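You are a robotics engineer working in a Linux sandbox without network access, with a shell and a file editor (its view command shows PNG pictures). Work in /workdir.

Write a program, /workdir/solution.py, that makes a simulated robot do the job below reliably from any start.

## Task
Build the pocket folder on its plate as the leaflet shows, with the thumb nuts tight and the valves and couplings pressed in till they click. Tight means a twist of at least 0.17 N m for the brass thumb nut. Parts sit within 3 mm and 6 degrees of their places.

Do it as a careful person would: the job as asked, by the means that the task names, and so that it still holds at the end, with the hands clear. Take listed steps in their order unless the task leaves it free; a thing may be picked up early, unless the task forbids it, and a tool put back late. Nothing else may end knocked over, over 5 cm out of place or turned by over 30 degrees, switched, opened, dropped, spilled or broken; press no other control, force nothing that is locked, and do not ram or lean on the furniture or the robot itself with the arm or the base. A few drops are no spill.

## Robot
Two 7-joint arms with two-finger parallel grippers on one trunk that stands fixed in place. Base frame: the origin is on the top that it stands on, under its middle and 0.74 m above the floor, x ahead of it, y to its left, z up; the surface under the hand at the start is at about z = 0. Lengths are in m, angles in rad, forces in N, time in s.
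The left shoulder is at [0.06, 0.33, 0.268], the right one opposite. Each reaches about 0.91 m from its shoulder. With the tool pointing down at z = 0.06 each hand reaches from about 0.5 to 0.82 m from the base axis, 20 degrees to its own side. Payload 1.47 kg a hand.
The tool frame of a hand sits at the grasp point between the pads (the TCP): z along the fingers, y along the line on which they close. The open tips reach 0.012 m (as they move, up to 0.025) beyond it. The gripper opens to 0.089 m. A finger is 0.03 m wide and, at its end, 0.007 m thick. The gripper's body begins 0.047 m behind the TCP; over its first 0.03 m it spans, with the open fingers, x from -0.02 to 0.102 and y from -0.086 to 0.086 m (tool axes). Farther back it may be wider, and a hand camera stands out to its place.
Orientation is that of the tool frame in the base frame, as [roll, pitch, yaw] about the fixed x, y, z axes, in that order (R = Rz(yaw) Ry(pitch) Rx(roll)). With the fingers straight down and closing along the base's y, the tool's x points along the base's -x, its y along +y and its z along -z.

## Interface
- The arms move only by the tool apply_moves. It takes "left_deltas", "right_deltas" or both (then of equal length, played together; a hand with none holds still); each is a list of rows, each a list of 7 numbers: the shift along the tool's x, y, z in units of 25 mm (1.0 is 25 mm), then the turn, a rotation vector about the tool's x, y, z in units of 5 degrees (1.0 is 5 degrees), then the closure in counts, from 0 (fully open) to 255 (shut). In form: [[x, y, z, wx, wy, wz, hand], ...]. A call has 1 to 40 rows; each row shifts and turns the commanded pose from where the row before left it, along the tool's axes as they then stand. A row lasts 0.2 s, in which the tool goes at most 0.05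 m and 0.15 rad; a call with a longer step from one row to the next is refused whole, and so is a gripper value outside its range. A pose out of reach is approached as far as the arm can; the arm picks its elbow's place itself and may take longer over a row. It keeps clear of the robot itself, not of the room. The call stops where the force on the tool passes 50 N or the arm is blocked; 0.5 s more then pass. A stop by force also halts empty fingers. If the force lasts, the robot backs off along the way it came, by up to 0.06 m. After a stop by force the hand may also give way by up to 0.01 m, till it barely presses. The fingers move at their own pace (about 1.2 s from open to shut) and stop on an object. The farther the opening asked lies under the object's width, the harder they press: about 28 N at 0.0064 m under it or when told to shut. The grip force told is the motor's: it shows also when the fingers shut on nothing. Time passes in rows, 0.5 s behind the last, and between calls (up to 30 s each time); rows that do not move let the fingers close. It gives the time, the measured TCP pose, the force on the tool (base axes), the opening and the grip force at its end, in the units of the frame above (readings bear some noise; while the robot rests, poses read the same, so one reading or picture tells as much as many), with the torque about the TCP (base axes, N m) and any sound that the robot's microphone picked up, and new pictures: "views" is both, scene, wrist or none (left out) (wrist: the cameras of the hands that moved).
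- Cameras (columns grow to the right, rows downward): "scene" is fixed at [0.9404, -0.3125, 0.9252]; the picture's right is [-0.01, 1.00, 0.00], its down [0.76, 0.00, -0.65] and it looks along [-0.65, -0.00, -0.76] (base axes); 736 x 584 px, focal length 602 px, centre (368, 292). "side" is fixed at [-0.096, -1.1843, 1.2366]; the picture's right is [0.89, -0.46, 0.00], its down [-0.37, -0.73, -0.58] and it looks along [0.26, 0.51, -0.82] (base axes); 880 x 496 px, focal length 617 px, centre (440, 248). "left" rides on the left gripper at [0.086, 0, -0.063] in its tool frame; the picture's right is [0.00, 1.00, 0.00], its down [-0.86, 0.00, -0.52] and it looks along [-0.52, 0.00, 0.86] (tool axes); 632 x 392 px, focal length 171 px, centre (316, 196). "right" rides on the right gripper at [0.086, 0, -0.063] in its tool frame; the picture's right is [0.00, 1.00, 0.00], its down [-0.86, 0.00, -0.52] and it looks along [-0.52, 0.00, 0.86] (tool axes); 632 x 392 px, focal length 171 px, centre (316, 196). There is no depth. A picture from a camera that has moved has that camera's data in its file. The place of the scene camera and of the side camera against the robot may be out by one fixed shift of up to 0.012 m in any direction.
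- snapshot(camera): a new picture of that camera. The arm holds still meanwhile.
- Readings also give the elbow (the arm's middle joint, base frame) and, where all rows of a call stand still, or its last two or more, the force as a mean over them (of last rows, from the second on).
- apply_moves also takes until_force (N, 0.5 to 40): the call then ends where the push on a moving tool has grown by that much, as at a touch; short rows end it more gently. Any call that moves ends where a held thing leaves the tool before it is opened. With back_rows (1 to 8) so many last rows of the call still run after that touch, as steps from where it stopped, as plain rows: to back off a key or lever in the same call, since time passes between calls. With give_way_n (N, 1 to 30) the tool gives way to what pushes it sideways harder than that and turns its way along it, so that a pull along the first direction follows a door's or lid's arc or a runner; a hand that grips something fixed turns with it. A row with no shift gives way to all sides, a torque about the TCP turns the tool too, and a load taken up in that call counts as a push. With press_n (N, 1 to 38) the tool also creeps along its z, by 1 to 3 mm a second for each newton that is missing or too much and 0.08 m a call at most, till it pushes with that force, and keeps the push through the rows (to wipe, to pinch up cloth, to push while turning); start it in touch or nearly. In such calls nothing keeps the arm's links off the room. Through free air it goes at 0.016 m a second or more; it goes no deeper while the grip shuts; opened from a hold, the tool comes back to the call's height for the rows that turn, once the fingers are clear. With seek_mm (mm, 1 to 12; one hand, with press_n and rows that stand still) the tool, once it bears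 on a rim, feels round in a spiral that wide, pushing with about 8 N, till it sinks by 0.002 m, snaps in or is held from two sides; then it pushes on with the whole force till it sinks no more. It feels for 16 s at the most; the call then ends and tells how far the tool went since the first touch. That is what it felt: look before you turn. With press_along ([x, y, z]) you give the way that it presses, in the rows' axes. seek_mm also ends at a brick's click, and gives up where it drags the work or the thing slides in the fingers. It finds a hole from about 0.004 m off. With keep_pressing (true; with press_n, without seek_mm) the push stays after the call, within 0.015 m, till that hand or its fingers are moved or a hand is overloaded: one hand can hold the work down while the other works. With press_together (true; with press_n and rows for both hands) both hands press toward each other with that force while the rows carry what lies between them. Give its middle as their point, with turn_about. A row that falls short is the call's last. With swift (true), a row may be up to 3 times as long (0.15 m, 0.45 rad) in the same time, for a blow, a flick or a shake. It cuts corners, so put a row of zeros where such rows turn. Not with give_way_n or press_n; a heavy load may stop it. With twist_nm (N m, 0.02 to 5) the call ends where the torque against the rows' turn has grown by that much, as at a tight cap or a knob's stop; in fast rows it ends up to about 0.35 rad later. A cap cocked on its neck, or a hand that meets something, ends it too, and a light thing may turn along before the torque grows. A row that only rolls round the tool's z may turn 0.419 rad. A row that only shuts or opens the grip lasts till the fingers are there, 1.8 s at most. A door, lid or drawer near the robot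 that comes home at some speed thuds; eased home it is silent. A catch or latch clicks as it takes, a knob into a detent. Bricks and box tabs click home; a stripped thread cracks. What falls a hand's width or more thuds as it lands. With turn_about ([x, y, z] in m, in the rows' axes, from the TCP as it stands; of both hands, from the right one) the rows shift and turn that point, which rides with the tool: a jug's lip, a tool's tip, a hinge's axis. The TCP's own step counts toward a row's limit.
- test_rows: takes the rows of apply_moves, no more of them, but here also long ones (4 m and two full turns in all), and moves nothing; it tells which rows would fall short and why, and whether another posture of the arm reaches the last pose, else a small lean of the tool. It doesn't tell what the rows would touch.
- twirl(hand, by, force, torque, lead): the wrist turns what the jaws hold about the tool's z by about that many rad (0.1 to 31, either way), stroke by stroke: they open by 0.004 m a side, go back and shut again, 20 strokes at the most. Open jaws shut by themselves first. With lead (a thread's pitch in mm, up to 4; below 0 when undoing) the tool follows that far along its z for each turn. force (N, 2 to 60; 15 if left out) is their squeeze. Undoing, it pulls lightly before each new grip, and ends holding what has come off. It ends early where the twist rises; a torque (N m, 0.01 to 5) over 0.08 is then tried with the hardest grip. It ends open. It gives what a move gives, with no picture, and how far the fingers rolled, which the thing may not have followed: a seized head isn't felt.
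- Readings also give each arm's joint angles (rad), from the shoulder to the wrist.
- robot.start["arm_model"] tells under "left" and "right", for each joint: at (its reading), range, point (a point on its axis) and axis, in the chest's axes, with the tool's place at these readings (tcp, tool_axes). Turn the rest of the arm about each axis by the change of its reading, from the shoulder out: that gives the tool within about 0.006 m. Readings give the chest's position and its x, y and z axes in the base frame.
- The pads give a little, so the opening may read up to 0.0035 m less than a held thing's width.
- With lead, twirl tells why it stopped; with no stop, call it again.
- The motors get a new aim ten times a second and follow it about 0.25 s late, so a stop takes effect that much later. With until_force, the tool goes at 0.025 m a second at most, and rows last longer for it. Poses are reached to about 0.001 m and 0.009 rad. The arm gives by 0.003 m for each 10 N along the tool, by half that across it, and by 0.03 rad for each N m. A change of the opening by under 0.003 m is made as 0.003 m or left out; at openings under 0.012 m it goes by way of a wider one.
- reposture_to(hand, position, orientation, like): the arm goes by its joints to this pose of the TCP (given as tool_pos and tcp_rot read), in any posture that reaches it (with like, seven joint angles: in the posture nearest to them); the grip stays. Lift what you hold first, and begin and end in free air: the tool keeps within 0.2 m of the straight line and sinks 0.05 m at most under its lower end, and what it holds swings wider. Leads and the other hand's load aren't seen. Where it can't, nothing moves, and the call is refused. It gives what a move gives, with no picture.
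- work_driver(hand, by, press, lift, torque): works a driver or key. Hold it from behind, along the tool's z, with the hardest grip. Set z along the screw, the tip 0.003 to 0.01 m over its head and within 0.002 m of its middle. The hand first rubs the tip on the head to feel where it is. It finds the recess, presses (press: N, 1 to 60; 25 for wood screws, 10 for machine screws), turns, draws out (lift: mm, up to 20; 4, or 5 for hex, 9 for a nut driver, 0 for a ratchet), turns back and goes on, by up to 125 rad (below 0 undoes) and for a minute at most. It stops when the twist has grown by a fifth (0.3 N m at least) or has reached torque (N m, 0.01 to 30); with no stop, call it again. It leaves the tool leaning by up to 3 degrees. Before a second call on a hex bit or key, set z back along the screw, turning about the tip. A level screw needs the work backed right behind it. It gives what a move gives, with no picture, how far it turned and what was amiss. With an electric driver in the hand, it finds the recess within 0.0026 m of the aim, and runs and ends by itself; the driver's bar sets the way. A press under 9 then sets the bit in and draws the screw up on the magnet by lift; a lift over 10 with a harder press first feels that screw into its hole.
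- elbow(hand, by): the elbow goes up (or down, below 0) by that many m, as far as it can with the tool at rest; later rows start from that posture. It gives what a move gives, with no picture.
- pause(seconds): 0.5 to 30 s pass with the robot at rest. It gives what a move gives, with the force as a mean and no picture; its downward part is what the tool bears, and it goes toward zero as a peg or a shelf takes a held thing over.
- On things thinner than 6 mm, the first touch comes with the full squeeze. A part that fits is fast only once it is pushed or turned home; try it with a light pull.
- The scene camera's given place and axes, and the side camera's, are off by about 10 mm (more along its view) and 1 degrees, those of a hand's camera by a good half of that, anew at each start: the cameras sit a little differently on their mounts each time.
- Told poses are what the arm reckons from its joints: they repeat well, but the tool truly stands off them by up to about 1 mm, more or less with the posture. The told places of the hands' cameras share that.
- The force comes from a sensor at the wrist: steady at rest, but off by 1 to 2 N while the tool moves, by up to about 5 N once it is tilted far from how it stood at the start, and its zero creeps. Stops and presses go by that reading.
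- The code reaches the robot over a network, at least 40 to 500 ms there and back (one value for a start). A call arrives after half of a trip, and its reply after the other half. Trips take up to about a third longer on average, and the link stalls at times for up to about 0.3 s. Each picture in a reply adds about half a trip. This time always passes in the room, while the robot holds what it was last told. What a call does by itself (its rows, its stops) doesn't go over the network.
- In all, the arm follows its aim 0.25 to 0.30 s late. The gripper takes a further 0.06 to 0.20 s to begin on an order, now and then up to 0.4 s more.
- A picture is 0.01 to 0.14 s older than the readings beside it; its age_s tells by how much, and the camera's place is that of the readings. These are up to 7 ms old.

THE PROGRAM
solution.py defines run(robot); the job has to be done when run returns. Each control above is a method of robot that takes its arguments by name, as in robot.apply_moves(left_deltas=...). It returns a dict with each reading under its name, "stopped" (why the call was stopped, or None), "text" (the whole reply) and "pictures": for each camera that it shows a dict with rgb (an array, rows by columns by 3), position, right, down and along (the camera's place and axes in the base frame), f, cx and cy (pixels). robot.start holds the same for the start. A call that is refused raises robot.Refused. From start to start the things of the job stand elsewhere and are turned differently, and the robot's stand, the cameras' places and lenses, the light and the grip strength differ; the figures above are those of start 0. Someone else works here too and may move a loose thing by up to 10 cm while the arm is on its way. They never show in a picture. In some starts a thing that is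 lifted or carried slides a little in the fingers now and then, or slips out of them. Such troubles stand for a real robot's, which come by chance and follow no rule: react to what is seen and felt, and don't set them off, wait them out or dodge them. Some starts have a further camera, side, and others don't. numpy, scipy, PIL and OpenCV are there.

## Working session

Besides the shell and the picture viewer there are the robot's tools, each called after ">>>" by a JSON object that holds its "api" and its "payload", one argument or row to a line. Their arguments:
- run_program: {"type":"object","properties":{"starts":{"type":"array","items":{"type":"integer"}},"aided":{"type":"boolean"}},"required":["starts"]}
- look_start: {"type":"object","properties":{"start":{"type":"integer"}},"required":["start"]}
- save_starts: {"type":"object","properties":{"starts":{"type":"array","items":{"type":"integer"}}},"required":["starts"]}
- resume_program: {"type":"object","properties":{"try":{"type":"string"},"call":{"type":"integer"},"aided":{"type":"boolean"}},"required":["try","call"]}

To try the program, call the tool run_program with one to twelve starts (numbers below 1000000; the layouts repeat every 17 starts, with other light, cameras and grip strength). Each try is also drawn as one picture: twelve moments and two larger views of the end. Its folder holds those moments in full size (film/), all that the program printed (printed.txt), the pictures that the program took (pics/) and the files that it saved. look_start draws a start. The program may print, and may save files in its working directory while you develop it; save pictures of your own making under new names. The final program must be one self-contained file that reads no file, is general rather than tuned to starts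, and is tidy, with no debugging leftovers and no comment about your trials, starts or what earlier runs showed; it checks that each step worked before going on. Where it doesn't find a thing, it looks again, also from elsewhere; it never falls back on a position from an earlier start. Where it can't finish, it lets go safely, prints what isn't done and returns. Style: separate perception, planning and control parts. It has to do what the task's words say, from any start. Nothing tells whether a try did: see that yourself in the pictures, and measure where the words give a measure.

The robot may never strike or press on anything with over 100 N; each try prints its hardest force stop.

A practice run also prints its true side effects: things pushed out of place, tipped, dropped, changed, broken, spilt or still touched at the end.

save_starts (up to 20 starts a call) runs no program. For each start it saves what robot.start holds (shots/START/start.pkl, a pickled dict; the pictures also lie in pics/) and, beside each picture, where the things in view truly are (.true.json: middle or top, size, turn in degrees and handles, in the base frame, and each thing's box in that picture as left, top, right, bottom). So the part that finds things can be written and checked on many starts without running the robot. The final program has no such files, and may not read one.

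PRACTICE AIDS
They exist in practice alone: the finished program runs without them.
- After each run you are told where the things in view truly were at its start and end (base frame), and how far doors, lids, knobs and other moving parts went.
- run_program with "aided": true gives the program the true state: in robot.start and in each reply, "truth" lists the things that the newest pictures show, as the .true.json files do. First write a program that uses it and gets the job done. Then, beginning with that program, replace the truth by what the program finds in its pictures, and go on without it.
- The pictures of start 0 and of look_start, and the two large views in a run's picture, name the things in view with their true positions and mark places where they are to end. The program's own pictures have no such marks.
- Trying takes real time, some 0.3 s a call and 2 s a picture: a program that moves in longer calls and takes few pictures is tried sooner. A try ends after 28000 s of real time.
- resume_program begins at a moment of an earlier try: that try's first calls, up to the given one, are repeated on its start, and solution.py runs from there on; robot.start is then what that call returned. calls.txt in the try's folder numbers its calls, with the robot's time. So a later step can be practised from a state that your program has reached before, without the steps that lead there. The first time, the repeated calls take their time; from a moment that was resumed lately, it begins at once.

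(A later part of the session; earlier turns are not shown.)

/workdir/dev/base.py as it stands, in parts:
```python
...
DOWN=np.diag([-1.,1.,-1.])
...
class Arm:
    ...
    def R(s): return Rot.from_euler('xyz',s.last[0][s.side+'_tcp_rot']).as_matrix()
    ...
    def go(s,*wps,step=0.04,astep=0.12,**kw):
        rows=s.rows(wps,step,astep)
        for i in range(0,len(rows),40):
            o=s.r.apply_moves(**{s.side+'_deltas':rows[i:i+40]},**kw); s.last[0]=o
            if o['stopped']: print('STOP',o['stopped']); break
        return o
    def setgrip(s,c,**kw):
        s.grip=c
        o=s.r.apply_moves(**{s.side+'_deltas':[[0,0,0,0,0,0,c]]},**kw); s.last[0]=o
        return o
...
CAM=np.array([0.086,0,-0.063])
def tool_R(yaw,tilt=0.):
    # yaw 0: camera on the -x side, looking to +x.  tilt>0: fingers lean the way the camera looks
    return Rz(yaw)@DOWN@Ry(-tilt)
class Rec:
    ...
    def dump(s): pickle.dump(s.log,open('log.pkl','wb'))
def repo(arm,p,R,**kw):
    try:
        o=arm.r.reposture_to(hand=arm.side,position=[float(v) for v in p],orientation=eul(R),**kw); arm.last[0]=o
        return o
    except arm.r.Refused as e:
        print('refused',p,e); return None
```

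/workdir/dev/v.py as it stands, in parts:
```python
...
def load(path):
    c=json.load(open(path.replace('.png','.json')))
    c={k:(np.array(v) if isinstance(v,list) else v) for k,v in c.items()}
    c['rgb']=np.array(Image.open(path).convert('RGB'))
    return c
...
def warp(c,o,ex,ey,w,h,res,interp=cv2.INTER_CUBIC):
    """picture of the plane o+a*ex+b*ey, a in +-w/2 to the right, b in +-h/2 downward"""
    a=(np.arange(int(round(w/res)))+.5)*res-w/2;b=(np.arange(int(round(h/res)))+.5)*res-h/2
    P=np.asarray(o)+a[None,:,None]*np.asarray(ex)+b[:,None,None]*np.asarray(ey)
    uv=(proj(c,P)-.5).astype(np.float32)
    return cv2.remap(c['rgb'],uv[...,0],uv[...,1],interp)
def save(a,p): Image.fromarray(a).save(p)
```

View /workdir/pics/a.png

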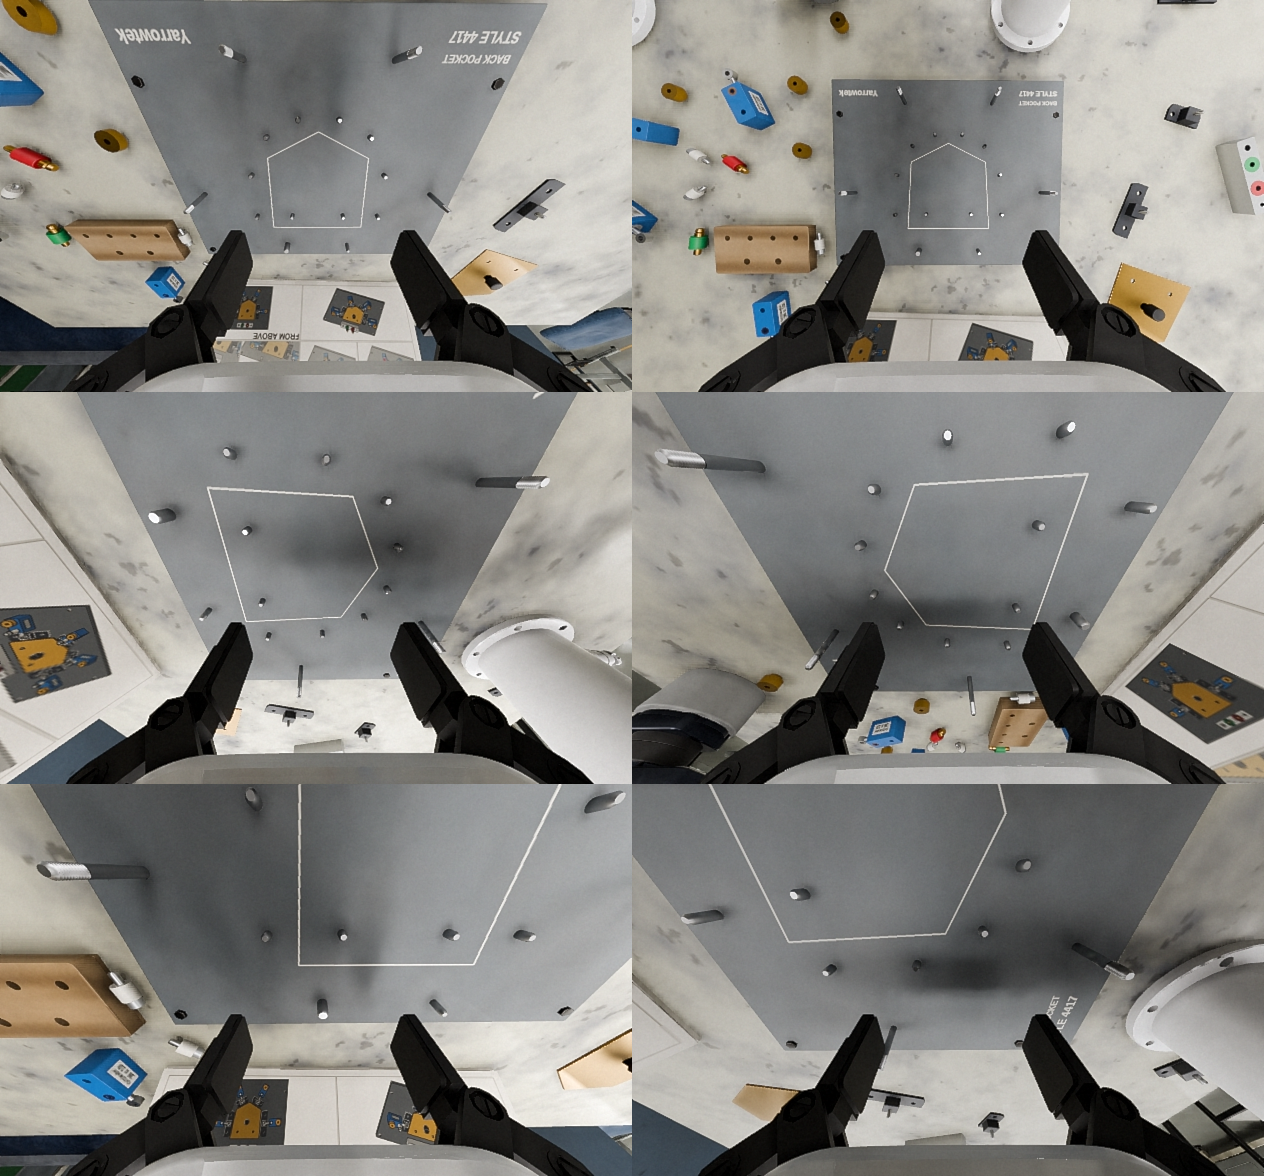

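```bash
cd /workdir; cat >> dev/v.py <<'EOF'
def virt(c,C,size,n=400,up=(0,0,1.)):
    """virtual camera at the same place, aimed at C, showing `size` m across"""
    C=np.array(C,float); a=C-c['position']; a/=np.linalg.norm(a); up=np.array(up,float)
    if abs(a@up)>0.97: up=c['down']
    r=np.cross(a,up); r/=np.linalg.norm(r); d=np.cross(a,r)
    return warp(c,C,r,d,size,size,size/n)
EOF
python3 -c "
import sys,pickle; sys.path.insert(0,'dev')
from v import *
L=pickle.load(open('runs/004_start3/log.pkl','rb'))
def row(ids,C,s): return np.hstack([virt(L[i]['pic'],C,s,360) for i in ids])
save(np.vstack([row(range(18,23),[0.384,0.512,0.01],0.11),row(range(23,28),[0.225,0.597,0.01],0.08),row(range(28,33),[0.328,0.692,0.01],0.15),row(range(33,38),[0.564,0.542,0.0],0.19)]),'pics/a.png')
save(np.vstack([row(range(38,43),[0.403,-0.308,0.02],0.11),row(range(43,48),[0.354,-0.213,0.007],0.06),row([48,49,50,51,51],[0.183,-0.041,0.007],0.06),row(range(52,57),[0.298,-0.15,0.007],0.08),row(range(57,62),[0.436,-0.103,0.01],0.18)]),'pics/b.png')
"
```

```text
(no output)
```

View /workdir/pics/a.png

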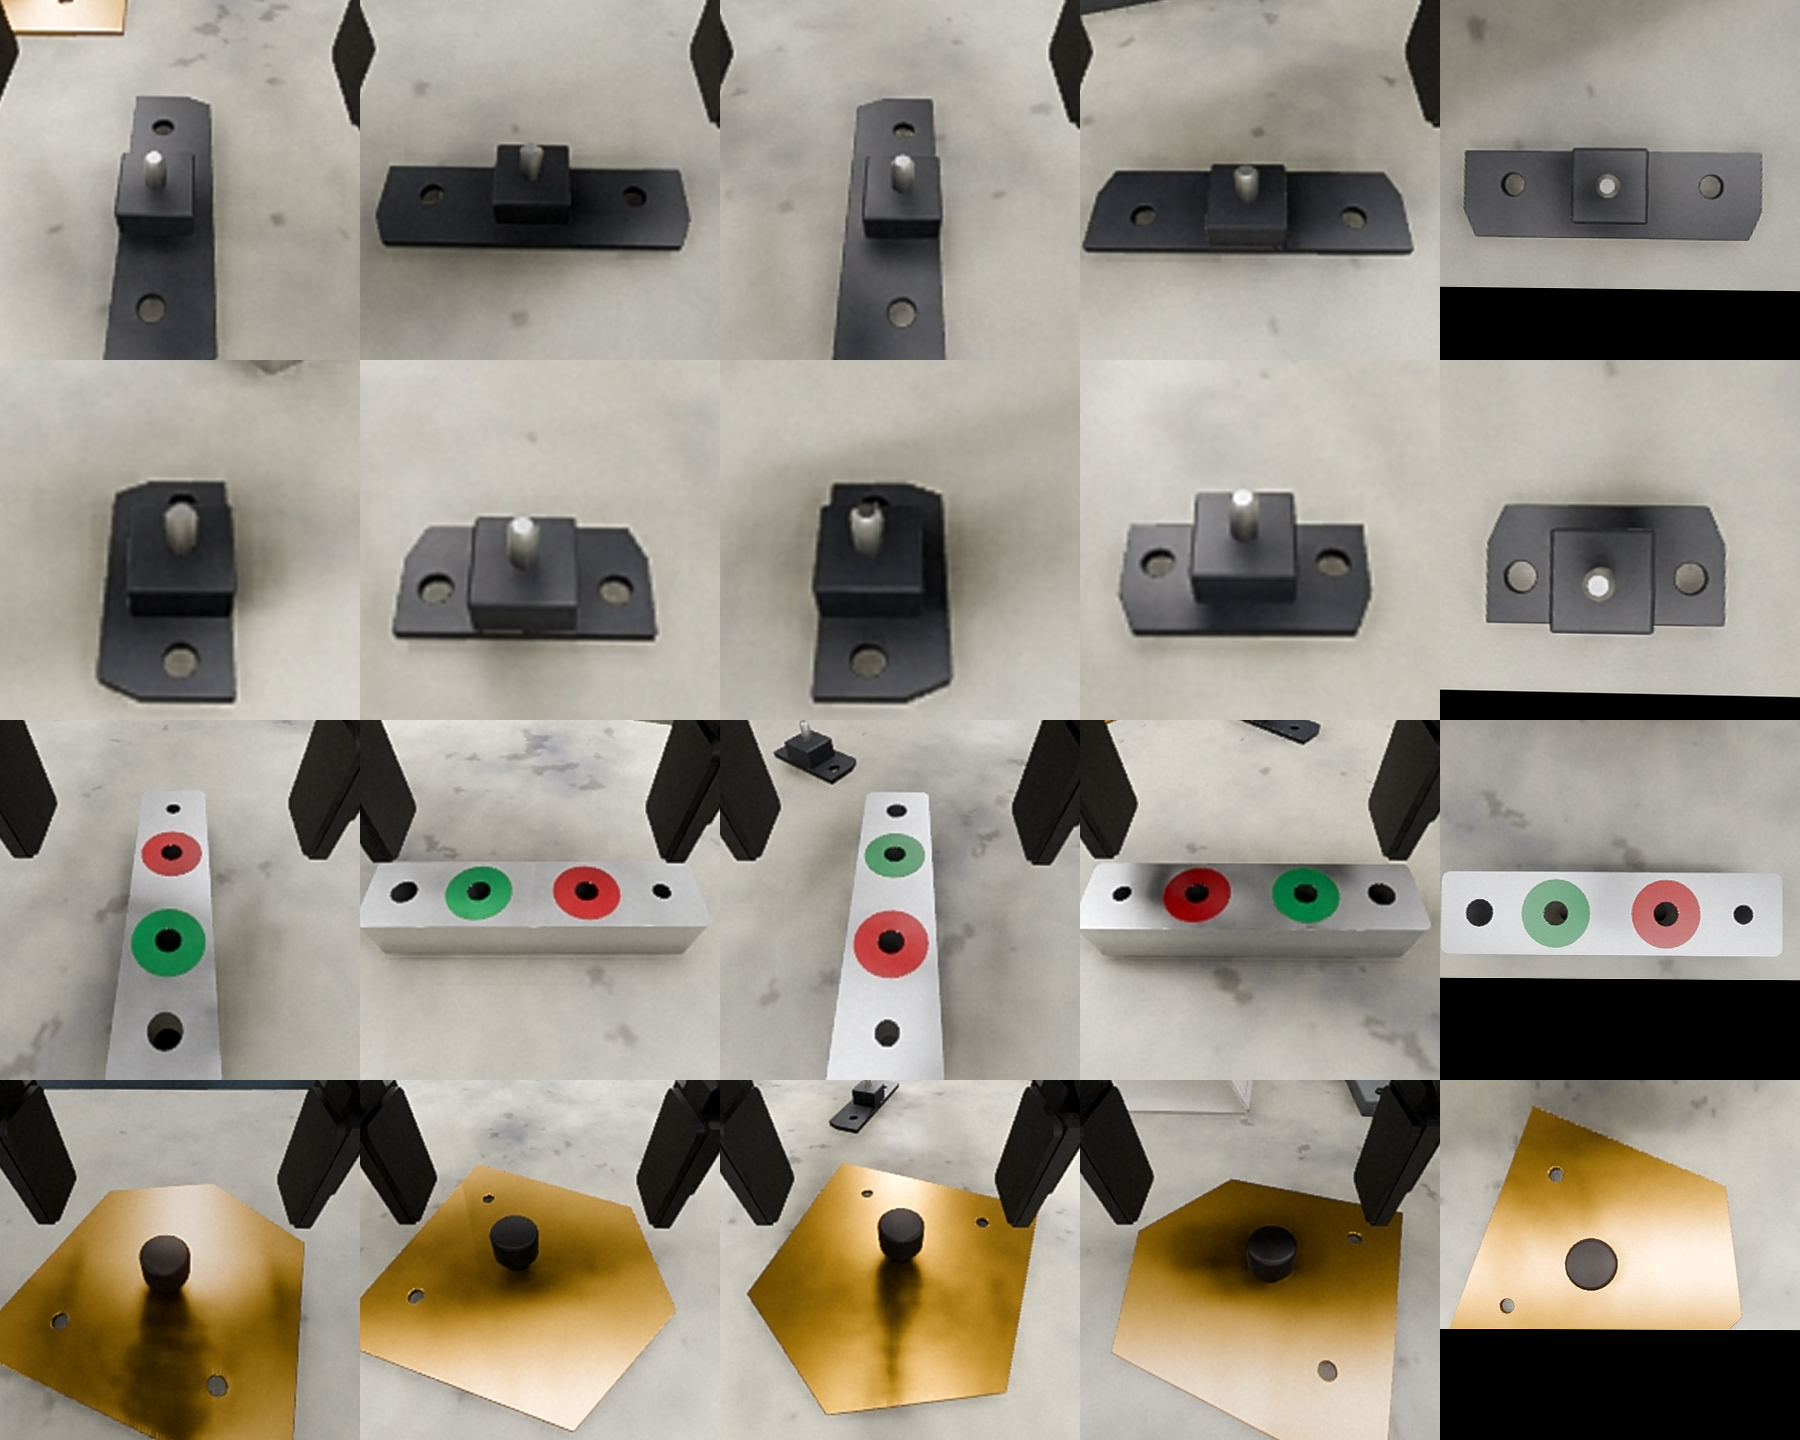

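View /workdir/pics/b.png

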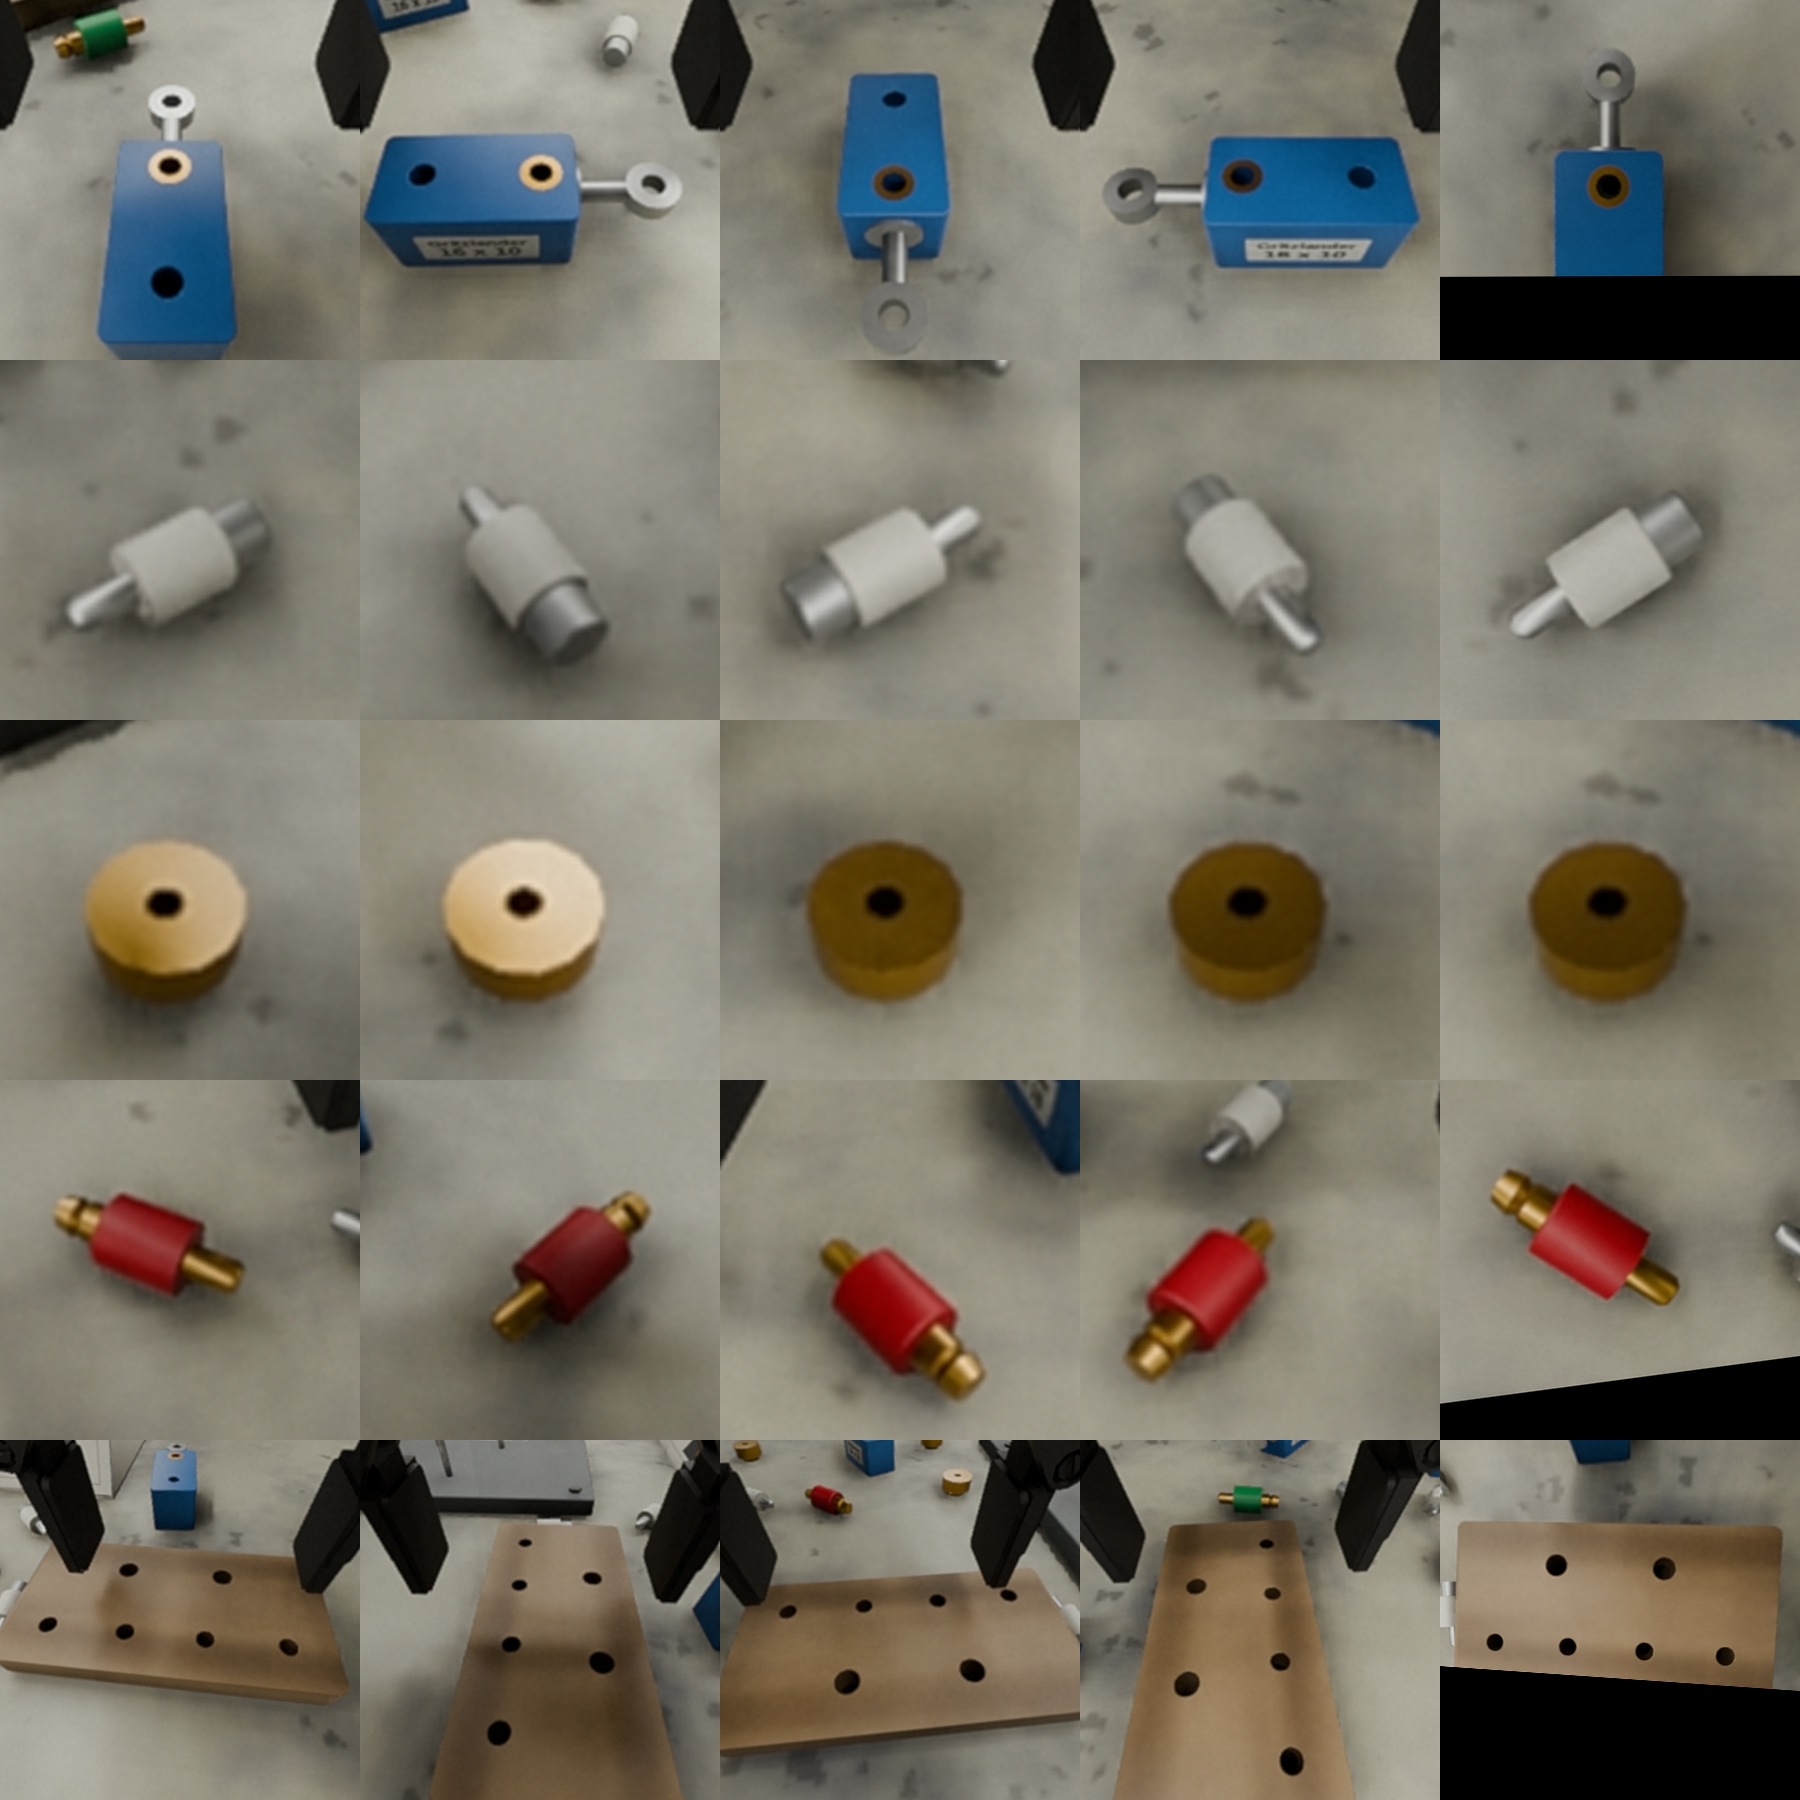

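```bash
cd /workdir; cat > solution.py <<'EOF'
import sys,time; sys.path.insert(0,'/workdir/dev')
from base import *
def run(robot):
    last=[robot.start]; rec=Rec(robot)
    L=Arm(robot,'left',last); R=Arm(robot,'right',last)
    R.go(([0.35,-0.3,0.3],DOWN))
    L.go(([0.35,0.2,0.2],DOWN))
    def st(t): print(t,last[0]['clock'],L.p,np.array(last[0]['left_tcp_rot']),last[0]['left_contact_force'],last[0]['left_grip_width'])
    st('arr')
    for i in range(3):
        last[0]=robot.apply_moves(left_deltas=[[0,0,0,0,0,0,0]]); st('zero')
    last[0]=robot.pause(seconds=2); st('pause')
    for i in range(6):
        last[0]=robot.apply_moves(left_deltas=[[0,0.008,0,0,0,0,0]]); st('+0.2y')
    for i in range(6):
        last[0]=robot.apply_moves(left_deltas=[[0,-0.008,0,0,0,0,0]]); st('-0.2y')
    for i in range(6):
        last[0]=robot.apply_moves(left_deltas=[[0.02,0,0,0,0,0,0]]); st('-0.5x')
    for i in range(6):
        last[0]=robot.apply_moves(left_deltas=[[0,0,0.2,0,0,0,0]]); st('-5z')
    for i in range(4):
        last[0]=robot.apply_moves(left_deltas=[[0,0,0,0,0,0.04,0]]); st('0.2deg')
    # the left camera looks at the right gripper
    repo(R,[0.40,-0.05,0.20],tool_R(0))
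    def look(C,d,dist):
        d=np.array(d,float); d/=np.linalg.norm(d)
        yaw=np.arctan2(d[1],d[0]); el=np.arccos(-d[2])
        Q=tool_R(yaw,el-0.45); cam=np.array(C)-d*dist
        return repo(L,cam-Q@CAM,Q)
    def shot(tag):
        last[0]=robot.pause(seconds=0.5); rec.shot(L,tag); rec.log[-1].update(op=R.p,oR=R.R,ow=last[0]['right_grip_width'])
        print(tag,R.p,last[0]['right_grip_width'],last[0]['right_joint angles'])
    look([0.40,-0.05,0.25],[0,-1,0],0.25)
    for c in (0,255):
        R.setgrip(c); shot('side%d'%c)
    R.go((R.p,tool_R(1.57)))
    for c in (255,220,190,160,120,60,0):
        R.setgrip(c); shot('front%d'%c); rec.shot(R,'own%d'%c)
    R.go((R.p,tool_R(3.14))); shot('side2')
    R.go((R.p,tool_R(4.5))); shot('back')
    for c in (255,220,190,160,120,60,0):
        L.setgrip(c); rec.shot(L,'own%d'%c); print(c,last[0]['left_grip_width'])
    robot.snapshot(camera='scene')
    rec.dump()
EOF
```

```text
(no output)
```

>>> {"api": "run_program", "payload": {
  "starts": [3]
}}

```text
start 3: the program ran to its end; ended at 105 s after 92 calls; force stops 0; side effects: none; picture: runs/005_start3/film.png
truly, at the start (base frame, m): pocket template middle [0.564, 0.542, 0.013], turned 70.0 degrees; long folding bar middle [0.029, 0.591, 0.014], turned -89.0 degrees; air cylinder middle [0.207, -0.118, 0.015], turned -65.0 degrees; short folding bar middle [0.225, 0.597, 0.014], turned -107.0 degrees; air cylinder middle [0.253, -0.289, 0.015], turned -13.0 degrees; short folding bar middle [0.003, 0.432, 0.014], turned -132.0 degrees; air cylinder middle [0.403, -0.308, 0.015], turned 141.0 degrees; long folding bar middle [0.384, 0.512, 0.014], turned -20.0 degrees; air cylinder middle [0.568, -0.088, 0.015],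 turned 95.0 degrees; air manifold middle [0.328, 0.692, 0.011], turned -161.0 degrees; brass thumb nut middle [0.196, -0.236, 0.007], turned 167.0 degrees; throttle valve middle [0.354, -0.213, 0.007], turned -57.0 degrees; brass thumb nut middle [0.183, -0.041, 0.007], turned -113.0 degrees; throttle valve middle [0.439, -0.015, 0.007], turned -6.0 degrees; brass thumb nut middle [0.086, 0.028, 0.007], turned 16.0 degrees; throttle valve middle [0.297, -0.204, 0.007], turned 145.0 degrees
truly, at the end (base frame, m): pocket template middle [0.564, 0.542, 0.013], turned 70.0 degrees; long folding bar middle [0.029, 0.591, 0.014], turned -89.0 degrees; air cylinder middle [0.207, -0.118, 0.015], turned -65.0 degrees; short folding bar middle [0.225, 0.597, 0.014], turned -107.0 degrees; air cylinder middle [0.253, -0.289, 0.015], turned -13.0 degrees; short folding bar middle [0.003, 0.432, 0.014], turned -132.0 degrees; air cylinder middle [0.403, -0.308, 0.015], turned 141.0 degrees; long folding bar middle [0.384, 0.512, 0.014], turned -20.0 degrees; air cylinder middle [0.568, -0.088, 0.015], turned 95.0 degrees; air manifold middle [0.328, 0.692, 0.011], turned -161.0 degrees; brass thumb nut middle [0.196, -0.236, 0.007], turned 167.0 degrees; throttle valve middle [0.354, -0.213, 0.007], turned -57.0 degrees; brass thumb nut middle [0.183, -0.041, 0.007], turned -113.0 degrees; throttle valve middle [0.439, -0.015, 0.007], turned -6.0 degrees; brass thumb nut middle [0.086, 0.028, 0.007], turned 16.0 degrees; throttle valve middle [0.297, -0.204, 0.007], turned 145.0 degrees
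9 [0.3499 0.1998 0.2   ] [-3.14  0.   -3.14] [-0.1, 0.0, -0.1] 0.0887
-0.2y 21.9 [0.3499 0.1999 0.2   ] [-3.14  0.   -3.14] [0.0, 0.0, 0.0] 0.0887
-0.5x 22.9 [0.349  0.2001 0.2   ] [-3.14  0.   -3.14] [0.1, 0.3, 0.0] 0.0887
-0.5x 24.0 [0.3491 0.2001 0.2   ] [-3.14  0.   -3.14] [0.2, 0.2, 0.0] 0.0887
-0.5x 25.0 [0.348  0.2001 0.2   ] [-3.14  0.   -3.14] [0.2, 0.2, 0.0] 0.0887
-0.5x 26.0 [0.3481 0.2001 0.2001] [-3.14  0.   -3.14] [0.1, 0.2, -0.1] 0.0887
-0.5x 27.0 [0.3471 0.2001 0.1999] [-3.14  0.   -3.14] [0.1, 0.1, -0.1] 0.0887
-0.5x 28.0 [0.3472 0.2001 0.1999] [-3.14  0.   -3.14] [0.2, 0.1, -0.1] 0.0887
-5z 29.1 [0.3474 0.2001 0.195 ] [-3.14  0.   -3.14] [0.0, 0.1, -0.3] 0.0887
-5z 30.1 [0.3471 0.1998 0.1898] [-3.14  0.   -3.14] [0.1, 0.2, -0.3] 0.0887
-5z 31.1 [0.347  0.1999 0.1851] [-3.14  0.   -3.14] [0.0, 0.1, -0.1] 0.0887
-5z 32.1 [0.3466 0.1999 0.1797] [-3.14  0.   -3.14] [0.0, 0.0, -0.3] 0.0887
-5z 33.2 [0.347  0.1995 0.1749] [-3.14  0.   -3.14] [0.1, 0.2, -0.2] 0.0887
-5z 34.2 [0.3469 0.2    0.1695] [-3.14  -0.002 -3.14 ] [-0.1, 0.0, -0.2] 0.0887
0.2deg 35.4 [0.3471 0.1998 0.1699] [-3.14   0.     3.134] [-0.1, 0.0, -0.2] 0.0887
0.2deg 36.5 [0.3471 0.1998 0.1699] [-3.14   0.     3.134] [0.0, 0.1, -0.1] 0.0887
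0.2deg 37.5 [0.3471 0.1998 0.1699] [-3.14   0.     3.134] [0.0, 0.1, -0.1] 0.0887
0.2deg 38.5 [0.3471 0.1998 0.1699] [-3.14   0.     3.126] [0.0, 0.2, -0.1] 0.0887
side0 [ 0.4001 -0.0502  0.1999] 0.0887 [0.88, -0.065, -0.188, 2.197, -0.016, 1.011, -2.442]
side255 [ 0.4    -0.0502  0.1998] 0.0 [0.88, -0.065, -0.188, 2.197, -0.016, 1.011, -2.442]
front255 [ 0.4002 -0.0491  0.2011] 0.0 [2.845, -1.885, -0.862, 2.051, -1.546, 2.334, -3.058]
front220 [ 0.4002 -0.0492  0.201 ] 0.0119 [2.845, -1.885, -0.862, 2.051, -1.546, 2.334, -3.058]
front190 [ 0.4003 -0.0492  0.201 ] 0.0229 [2.843, -1.885, -0.862, 2.051, -1.546, 2.334, -3.058]
front160 [ 0.4003 -0.0492  0.2009] 0.0328 [2.843, -1.885, -0.864, 2.051, -1.546, 2.334, -3.058]
front120 [ 0.4003 -0.0492  0.2009] 0.0467 [2.843, -1.885, -0.864, 2.051, -1.546, 2.334, -3.058]
front60 [ 0.4003 -0.0492  0.2009] 0.0679 [2.843, -1.885, -0.864, 2.051, -1.546, 2.334, -3.06]
front0 [ 0.4003 -0.0492  0.2008] 0.0887 [2.843, -1.885, -0.864, 2.051, -1.546, 2.334, -3.06]
side2 [ 0.3992 -0.0504  0.1991] 0.0887 [2.854, -1.906, -0.85, 2.059, -1.56, 2.353, -3.056]
back [ 0.3992 -0.0504  0.1991] 0.0887 [2.854, -1.906, -0.85, 2.059, -1.56, 2.353, -3.056]
255 0.0
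220 0.0119
190 0.0229
160 0.0328
120 0.0467
60 0.0679
0 0.0887
```

```bash
cd /workdir; head -18 runs/005_start3/printed.txt; grep -n STOP runs/005_start3/printed.txt; python3 -c "
import sys,pickle; sys.path.insert(0,'dev')
from v import *
L=pickle.load(open('runs/005_start3/log.pkl','rb'))
print([(i,l['tag']) for i,l in enumerate(L)])
def g(i,pl):
    l=L[i];R=l['oR'];p=l['op']
    ex=R[:,0] if pl=='x' else R[:,1]
    im=warp(l['pic'],p-R[:,2]*0.09,ex,R[:,2],0.28,0.28,0.0005).copy()
    for k in range(-14,15,2):
        cv2.line(im,(280+k*20,0),(280+k*20,560 if k==0 else 8),(255,0,0),1); cv2.line(im,(0,460+k*20),(560 if k==0 else 8,460+k*20),(255,0,0),1)
    return im
save(np.vstack([np.hstack([g(0,'x'),g(1,'x'),g(2,'y')]),np.hstack([g(6,'y'),g(10,'y'),g(14,'y')])]),'pics/a.png')
"
```

```text
arr 3.9 [0.3496 0.1998 0.2002] [-3.14   0.002 -3.141] [0.0, 0.0, 0.1] 0.0887
zero 4.9 [0.3501 0.2001 0.2004] [-3.14  0.   -3.14] [0.0, 0.1, 0.0] 0.0887
zero 5.9 [0.3501 0.2001 0.2004] [-3.14  0.   -3.14] [0.1, 0.1, 0.0] 0.0887
zero 6.9 [0.3501 0.2001 0.2004] [-3.14  0.   -3.14] [0.0, 0.2, 0.1] 0.0887
pause 9.7 [0.3501 0.2001 0.2004] [-3.14  0.   -3.14] [0.1, 0.1, 0.2] 0.0887
+0.2y 10.7 [0.3501 0.2001 0.2004] [-3.14  0.   -3.14] [0.1, 0.3, 0.1] 0.0887
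+0.2y 11.8 [0.3501 0.2001 0.2004] [-3.14  0.   -3.14] [0.1, 0.2, 0.1] 0.0887
+0.2y 12.8 [0.3502 0.2009 0.2002] [-3.14  0.   -3.14] [0.0, 0.1, 0.0] 0.0887
+0.2y 13.8 [0.3502 0.2008 0.2002] [-3.14  0.   -3.14] [0.1, -0.1, -0.1] 0.0887
+0.2y 14.8 [0.3502 0.2008 0.2002] [-3.14  0.   -3.14] [0.1, 0.0, -0.1] 0.0887
+0.2y 15.8 [0.3502 0.2008 0.2002] [-3.14  0.   -3.14] [0.1, -0.2, -0.2] 0.0887
-0.2y 16.9 [0.3502 0.2008 0.2002] [-3.14  0.   -3.14] [-0.1, -0.1, -0.1] 0.0887
-0.2y 17.9 [0.3502 0.2008 0.2002] [-3.14  0.   -3.14] [0.1, 0.0, 0.0] 0.0887
-0.2y 18.9 [0.3502 0.2008 0.2002] [-3.14  0.   -3.14] [0.0, 0.1, -0.1] 0.0887
-0.2y 19.9 [0.3502 0.2008 0.2002] [-3.14  0.   -3.14] [-0.1, 0.1, -0.1] 0.0887
-0.2y 20.9 [0.3499 0.1998 0.2   ] [-3.14  0.   -3.14] [-0.1, 0.0, -0.1] 0.0887
-0.2y 21.9 [0.3499 0.1999 0.2   ] [-3.14  0.   -3.14] [0.0, 0.0, 0.0] 0.0887
-0.5x 22.9 [0.349  0.2001 0.2   ] [-3.14  0.   -3.14] [0.1, 0.3, 0.0] 0.0887
[(0, 'side0'), (1, 'side255'), (2, 'front255'), (3, 'own255'), (4, 'front220'), (5, 'own220'), (6, 'front190'), (7, 'own190'), (8, 'front160'), (9, 'own160'), (10, 'front120'), (11, 'own120'), (12, 'front60'), (13, 'own60'), (14, 'front0'), (15, 'own0'), (16, 'side2'), (17, 'back'), (18, 'own255'), (19, 'own220'), (20, 'own190'), (21, 'own160'), (22, 'own120'), (23, 'own60'), (24, 'own0')]
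```

View /workdir/pics/a.png

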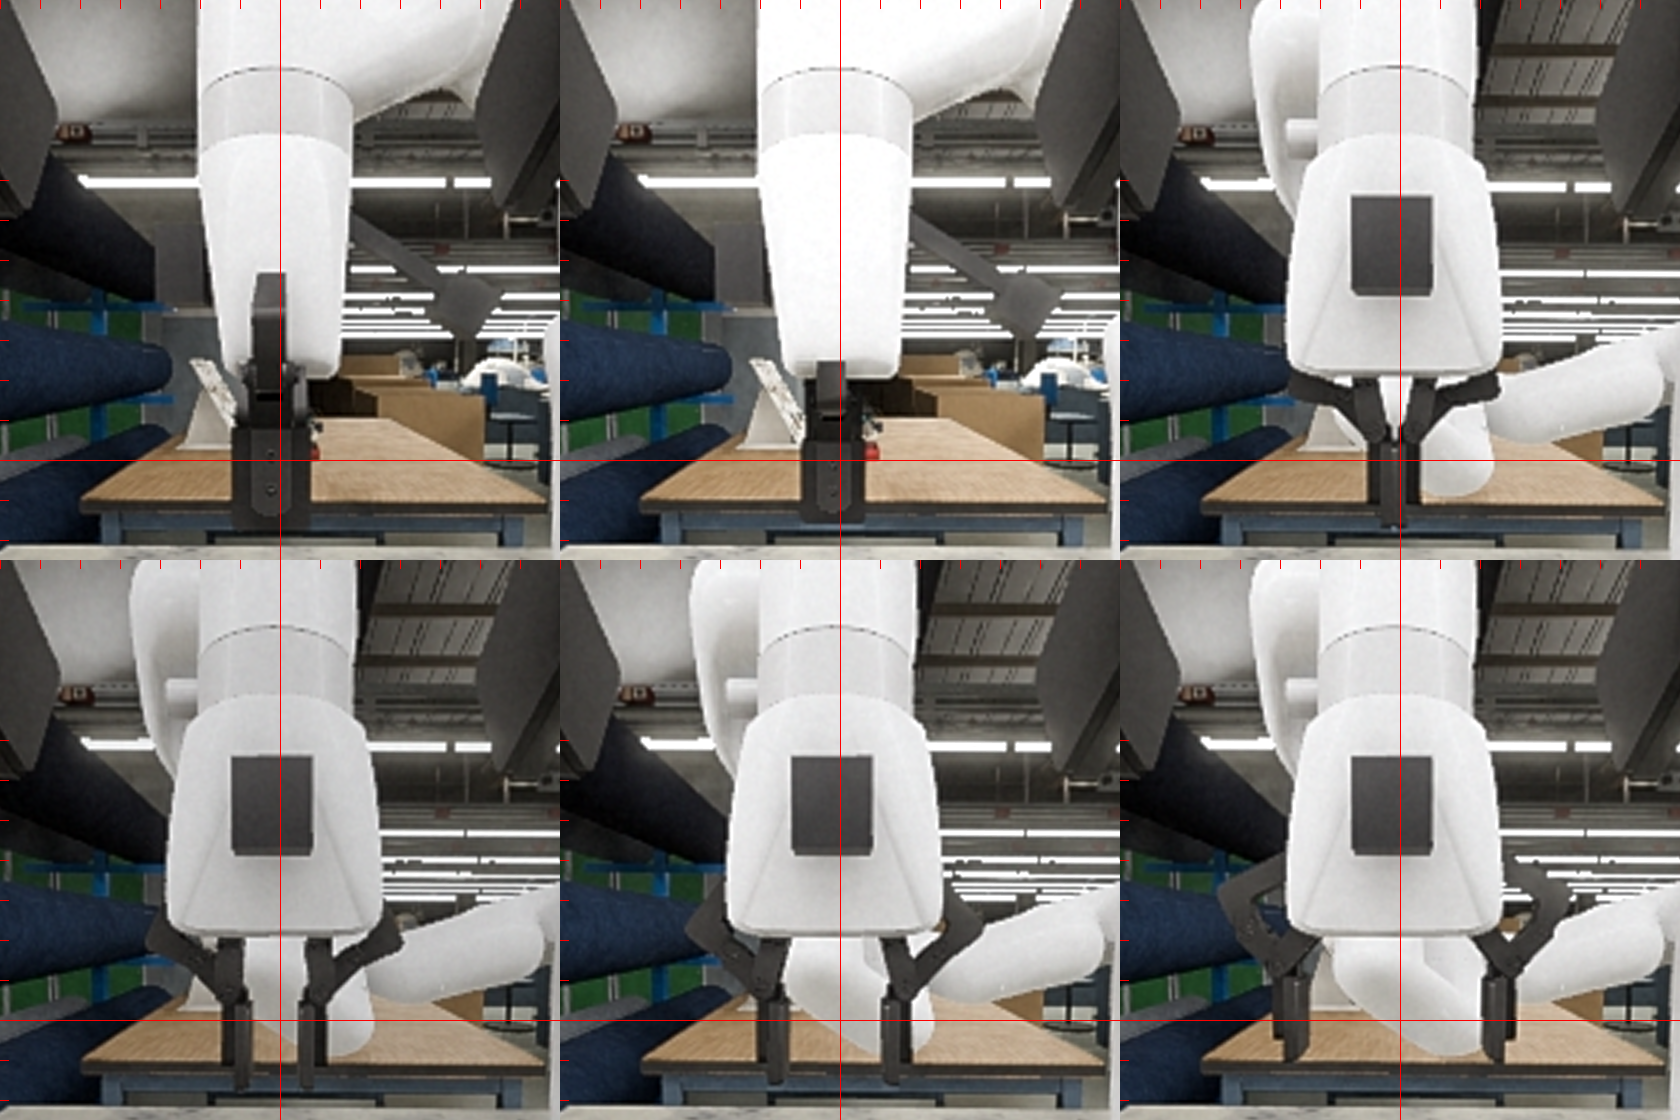

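```bash
cd /workdir; python3 -c "
import sys,pickle; sys.path.insert(0,'dev')
from v import *
from base import *
L=pickle.load(open('runs/004_start3/log.pkl','rb'))
P=np.array([l['p'] for l in L])*1000
print(np.round(P-np.round(P),1).T)
E=np.array([np.degrees(Rot.from_matrix(l['R']).as_euler('xyz')) for l in L])
print(np.round(E[:30],2).T)
for l in L[:6]+L[40:44]:
    c=l['pic']; A=np.column_stack([c['right'],c['down'],c['along']])
    print(l['R'].T@(c['position']-l['p']), (l['R'].T@A).ravel(), c['f'],c['age_s'])
for s in range(4):
  S=pickle.load(open(f'shots/{s}/start.pkl','rb'))
  for h in ('left','right'):
    R=Rot.from_euler('xyz',S[h+'_tcp_rot']).as_matrix(); c=S['pictures'][h];A=np.column_stack([c['right'],c['down'],c['along']])
    print(s,h,R.T@(c['position']-S[h+'_tool_pos']), (R.T@A).ravel())
L=pickle.load(open('runs/005_start3/log.pkl','rb'))
save(np.vstack([np.hstack([cv2.resize(L[i]['pic']['rgb'][200:392,166:466],None,fx=2,fy=2,interpolation=cv2.INTER_CUBIC) for i in r]) for r in ((3,5,7),(9,11,13))]),'pics/a.png')
"
```

```text
[[-0.3 -0.5  0.2  0.1  0.  -0.2  0.3  0.  -0.1  0.4  0.1 -0.3 -0.5 -0.3 -0.3 -0.3 -0.3  0.1 -0.3 -0.3 -0.4  0.5  0.1  0.  -0.1  0.1 -0.3  0.4  0.5 -0.1  0.5 -0.2 -0.1  0.  -0.4  0.4  0.2 -0.3  0.5
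   0.  -0.4 -0.3  0.3  0.1 -0.4 -0.2 -0.2  0.4  0.5 -0.4  0.2  0.2  0.4 -0.3 -0.3  0.   0.4 -0.4 -0.4 -0.4  0.4 -0.3]
 [ 0.2 -0.4  0.1  0.  -0.1 -0.1 -0.5  0.4  0.2  0.3 -0.4  0.1 -0.3  0.1 -0.5 -0.3 -0.4 -0.1 -0.4 -0.2 -0.3 -0.5 -0.4  0.2  0.4 -0.1  0.1  0.4 -0.2  0.1  0.2 -0.2 -0.4  0.   0.1  0.2 -0.1  0.  -0.2
  -0.1 -0.3 -0.4  0.1  0.4 -0.1 -0.3  0.4  0.   0.1 -0.4  0.3 -0.4 -0.1 -0.5  0.2 -0.2  0.2  0.1  0.5 -0.3  0.2  0.3]
 [-0.1  0.1  0.3 -0.1  0.1  0.4 -0.1 -0.2  0.  -0.3 -0.1  0.2 -0.4 -0.1  0.1  0.3  0.1 -0.5 -0.3  0.4 -0.4 -0.2  0.   0.1 -0.2 -0.4 -0.1 -0.2 -0.2 -0.4  0.2  0.3  0.1  0.3 -0.1 -0.4  0.2 -0.1  0.3
   0.   0.   0.1 -0.1 -0.5  0.   0.   0.1 -0.5 -0.4  0.2  0.4  0.5 -0.5  0.2 -0.2  0.5 -0.4 -0.2  0.2 -0.3  0.3  0.2]]
[[-179.91  179.91 -179.91 -179.79 -179.97 -179.97 -179.91 -179.79  179.79 -179.91  179.91 -179.79  179.62  179.91 -179.97  179.91  179.97  179.91 -179.91  179.79  179.97 -179.97  179.85 -179.91
  -179.91 -179.97 -179.91 -179.68  179.97  179.91]
 [   0.    -28.99   16.9     0.34    0.    -22.98    0.    -16.9    -0.29   -0.11  -22.8    -0.11    0.29   -0.23    0.     -0.29    0.      0.     -0.06   -0.11   -0.11   -0.11   -0.11   -0.11
     0.      0.11   -0.11   -0.23    0.      0.  ]
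 [-179.91 -179.91 -179.91 -134.42  -90.3   -89.78   -0.11  -42.51  134.13   90.07   90.18   42.4   179.91  179.68  -89.9    90.3    -0.4    31.11  159.86 -110.01  -20.23   69.96 -110.07 -107.2
   -17.3    72.59  162.78  -17.19 -161.12  -71.1 ]]
[ 0.0871 -0.0008 -0.0622] [-0.0014 -0.8555 -0.5178  1.     -0.0014 -0.0007 -0.0001 -0.5178  0.8555] 171.2 0.041
[ 0.0873 -0.0008 -0.0622] [-0.0013 -0.8552 -0.5185  1.     -0.0018  0.0005 -0.0013 -0.5185  0.8552] 171.2 0.015
[ 0.0871 -0.0008 -0.0621] [-0.0013 -0.8559 -0.5173  1.     -0.0014 -0.0001 -0.0006 -0.5173  0.8559] 171.2 0.034
[ 0.0868 -0.0006 -0.0624] [-0.0023 -0.8557 -0.5175  1.0001 -0.0021 -0.0009 -0.0003 -0.5175  0.8556] 171.2 0.031
[ 0.0872 -0.0003 -0.0624] [-0.0022 -0.8556 -0.5175  1.     -0.0016 -0.0016  0.0005 -0.5175  0.8557] 171.2 0.04
[ 0.0871 -0.0008 -0.0626] [-0.0018 -0.8556 -0.5176  1.     -0.0022  0.0001 -0.0011 -0.5176  0.8556] 171.2 0.036
[ 0.087   0.0002 -0.0631] [-0.0005 -0.8565 -0.5162  1.     -0.0004 -0.0004  0.0001 -0.5161  0.8565] 171.2 0.029
[ 0.0872  0.0002 -0.0631] [-0.0023 -0.8558 -0.5174  1.0001 -0.0024 -0.0005 -0.0007 -0.5175  0.8556] 171.2 0.022
[ 0.0866  0.0001 -0.0634] [-0.001  -0.8562 -0.5165  1.     -0.0002 -0.0015  0.0011 -0.5165  0.8563] 171.2 0.028
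[ 0.0872  0.0005 -0.0632] [-0.0017 -0.8556 -0.5176  1.     -0.0016 -0.0008 -0.0001 -0.5176  0.8556] 171.2 0.03
0 left [ 0.0871 -0.0006 -0.0624] [ 0.0002 -0.8558 -0.5174  1.      0.0004 -0.0002  0.0004 -0.5174  0.8558]
0 right [ 0.087   0.0004 -0.0634] [ 0.001  -0.8557 -0.5174  1.      0.0009  0.0007 -0.0001 -0.5174  0.8557]
1 left [ 0.0871 -0.0008 -0.0622] [ 0.0002 -0.8559 -0.5172  1.      0.0002  0.      0.0001 -0.5172  0.8559]
1 right [ 0.0852  0.0002 -0.0608] [ 0.0005 -0.8557 -0.5174  1.      0.0007 -0.0001  0.0005 -0.5174  0.8557]
2 left [ 0.087  -0.0007 -0.0622] [ 0.0008 -0.8567 -0.5159  1.     -0.0001  0.0016 -0.0013 -0.5159  0.8567]
2 right [ 0.0868  0.0001 -0.0633] [ 0.0011 -0.8571 -0.5152  1.      0.0002  0.0018 -0.0016 -0.5152  0.8571]
3 left [ 0.0869 -0.0004 -0.0624] [-0.0021 -0.8554 -0.5179  1.     -0.0016 -0.0015  0.0005 -0.518   0.8554]
3 right [ 0.0871  0.0004 -0.0633] [-0.0021 -0.8555 -0.5178  1.     -0.0021 -0.0006 -0.0007 -0.5178  0.8555]
```

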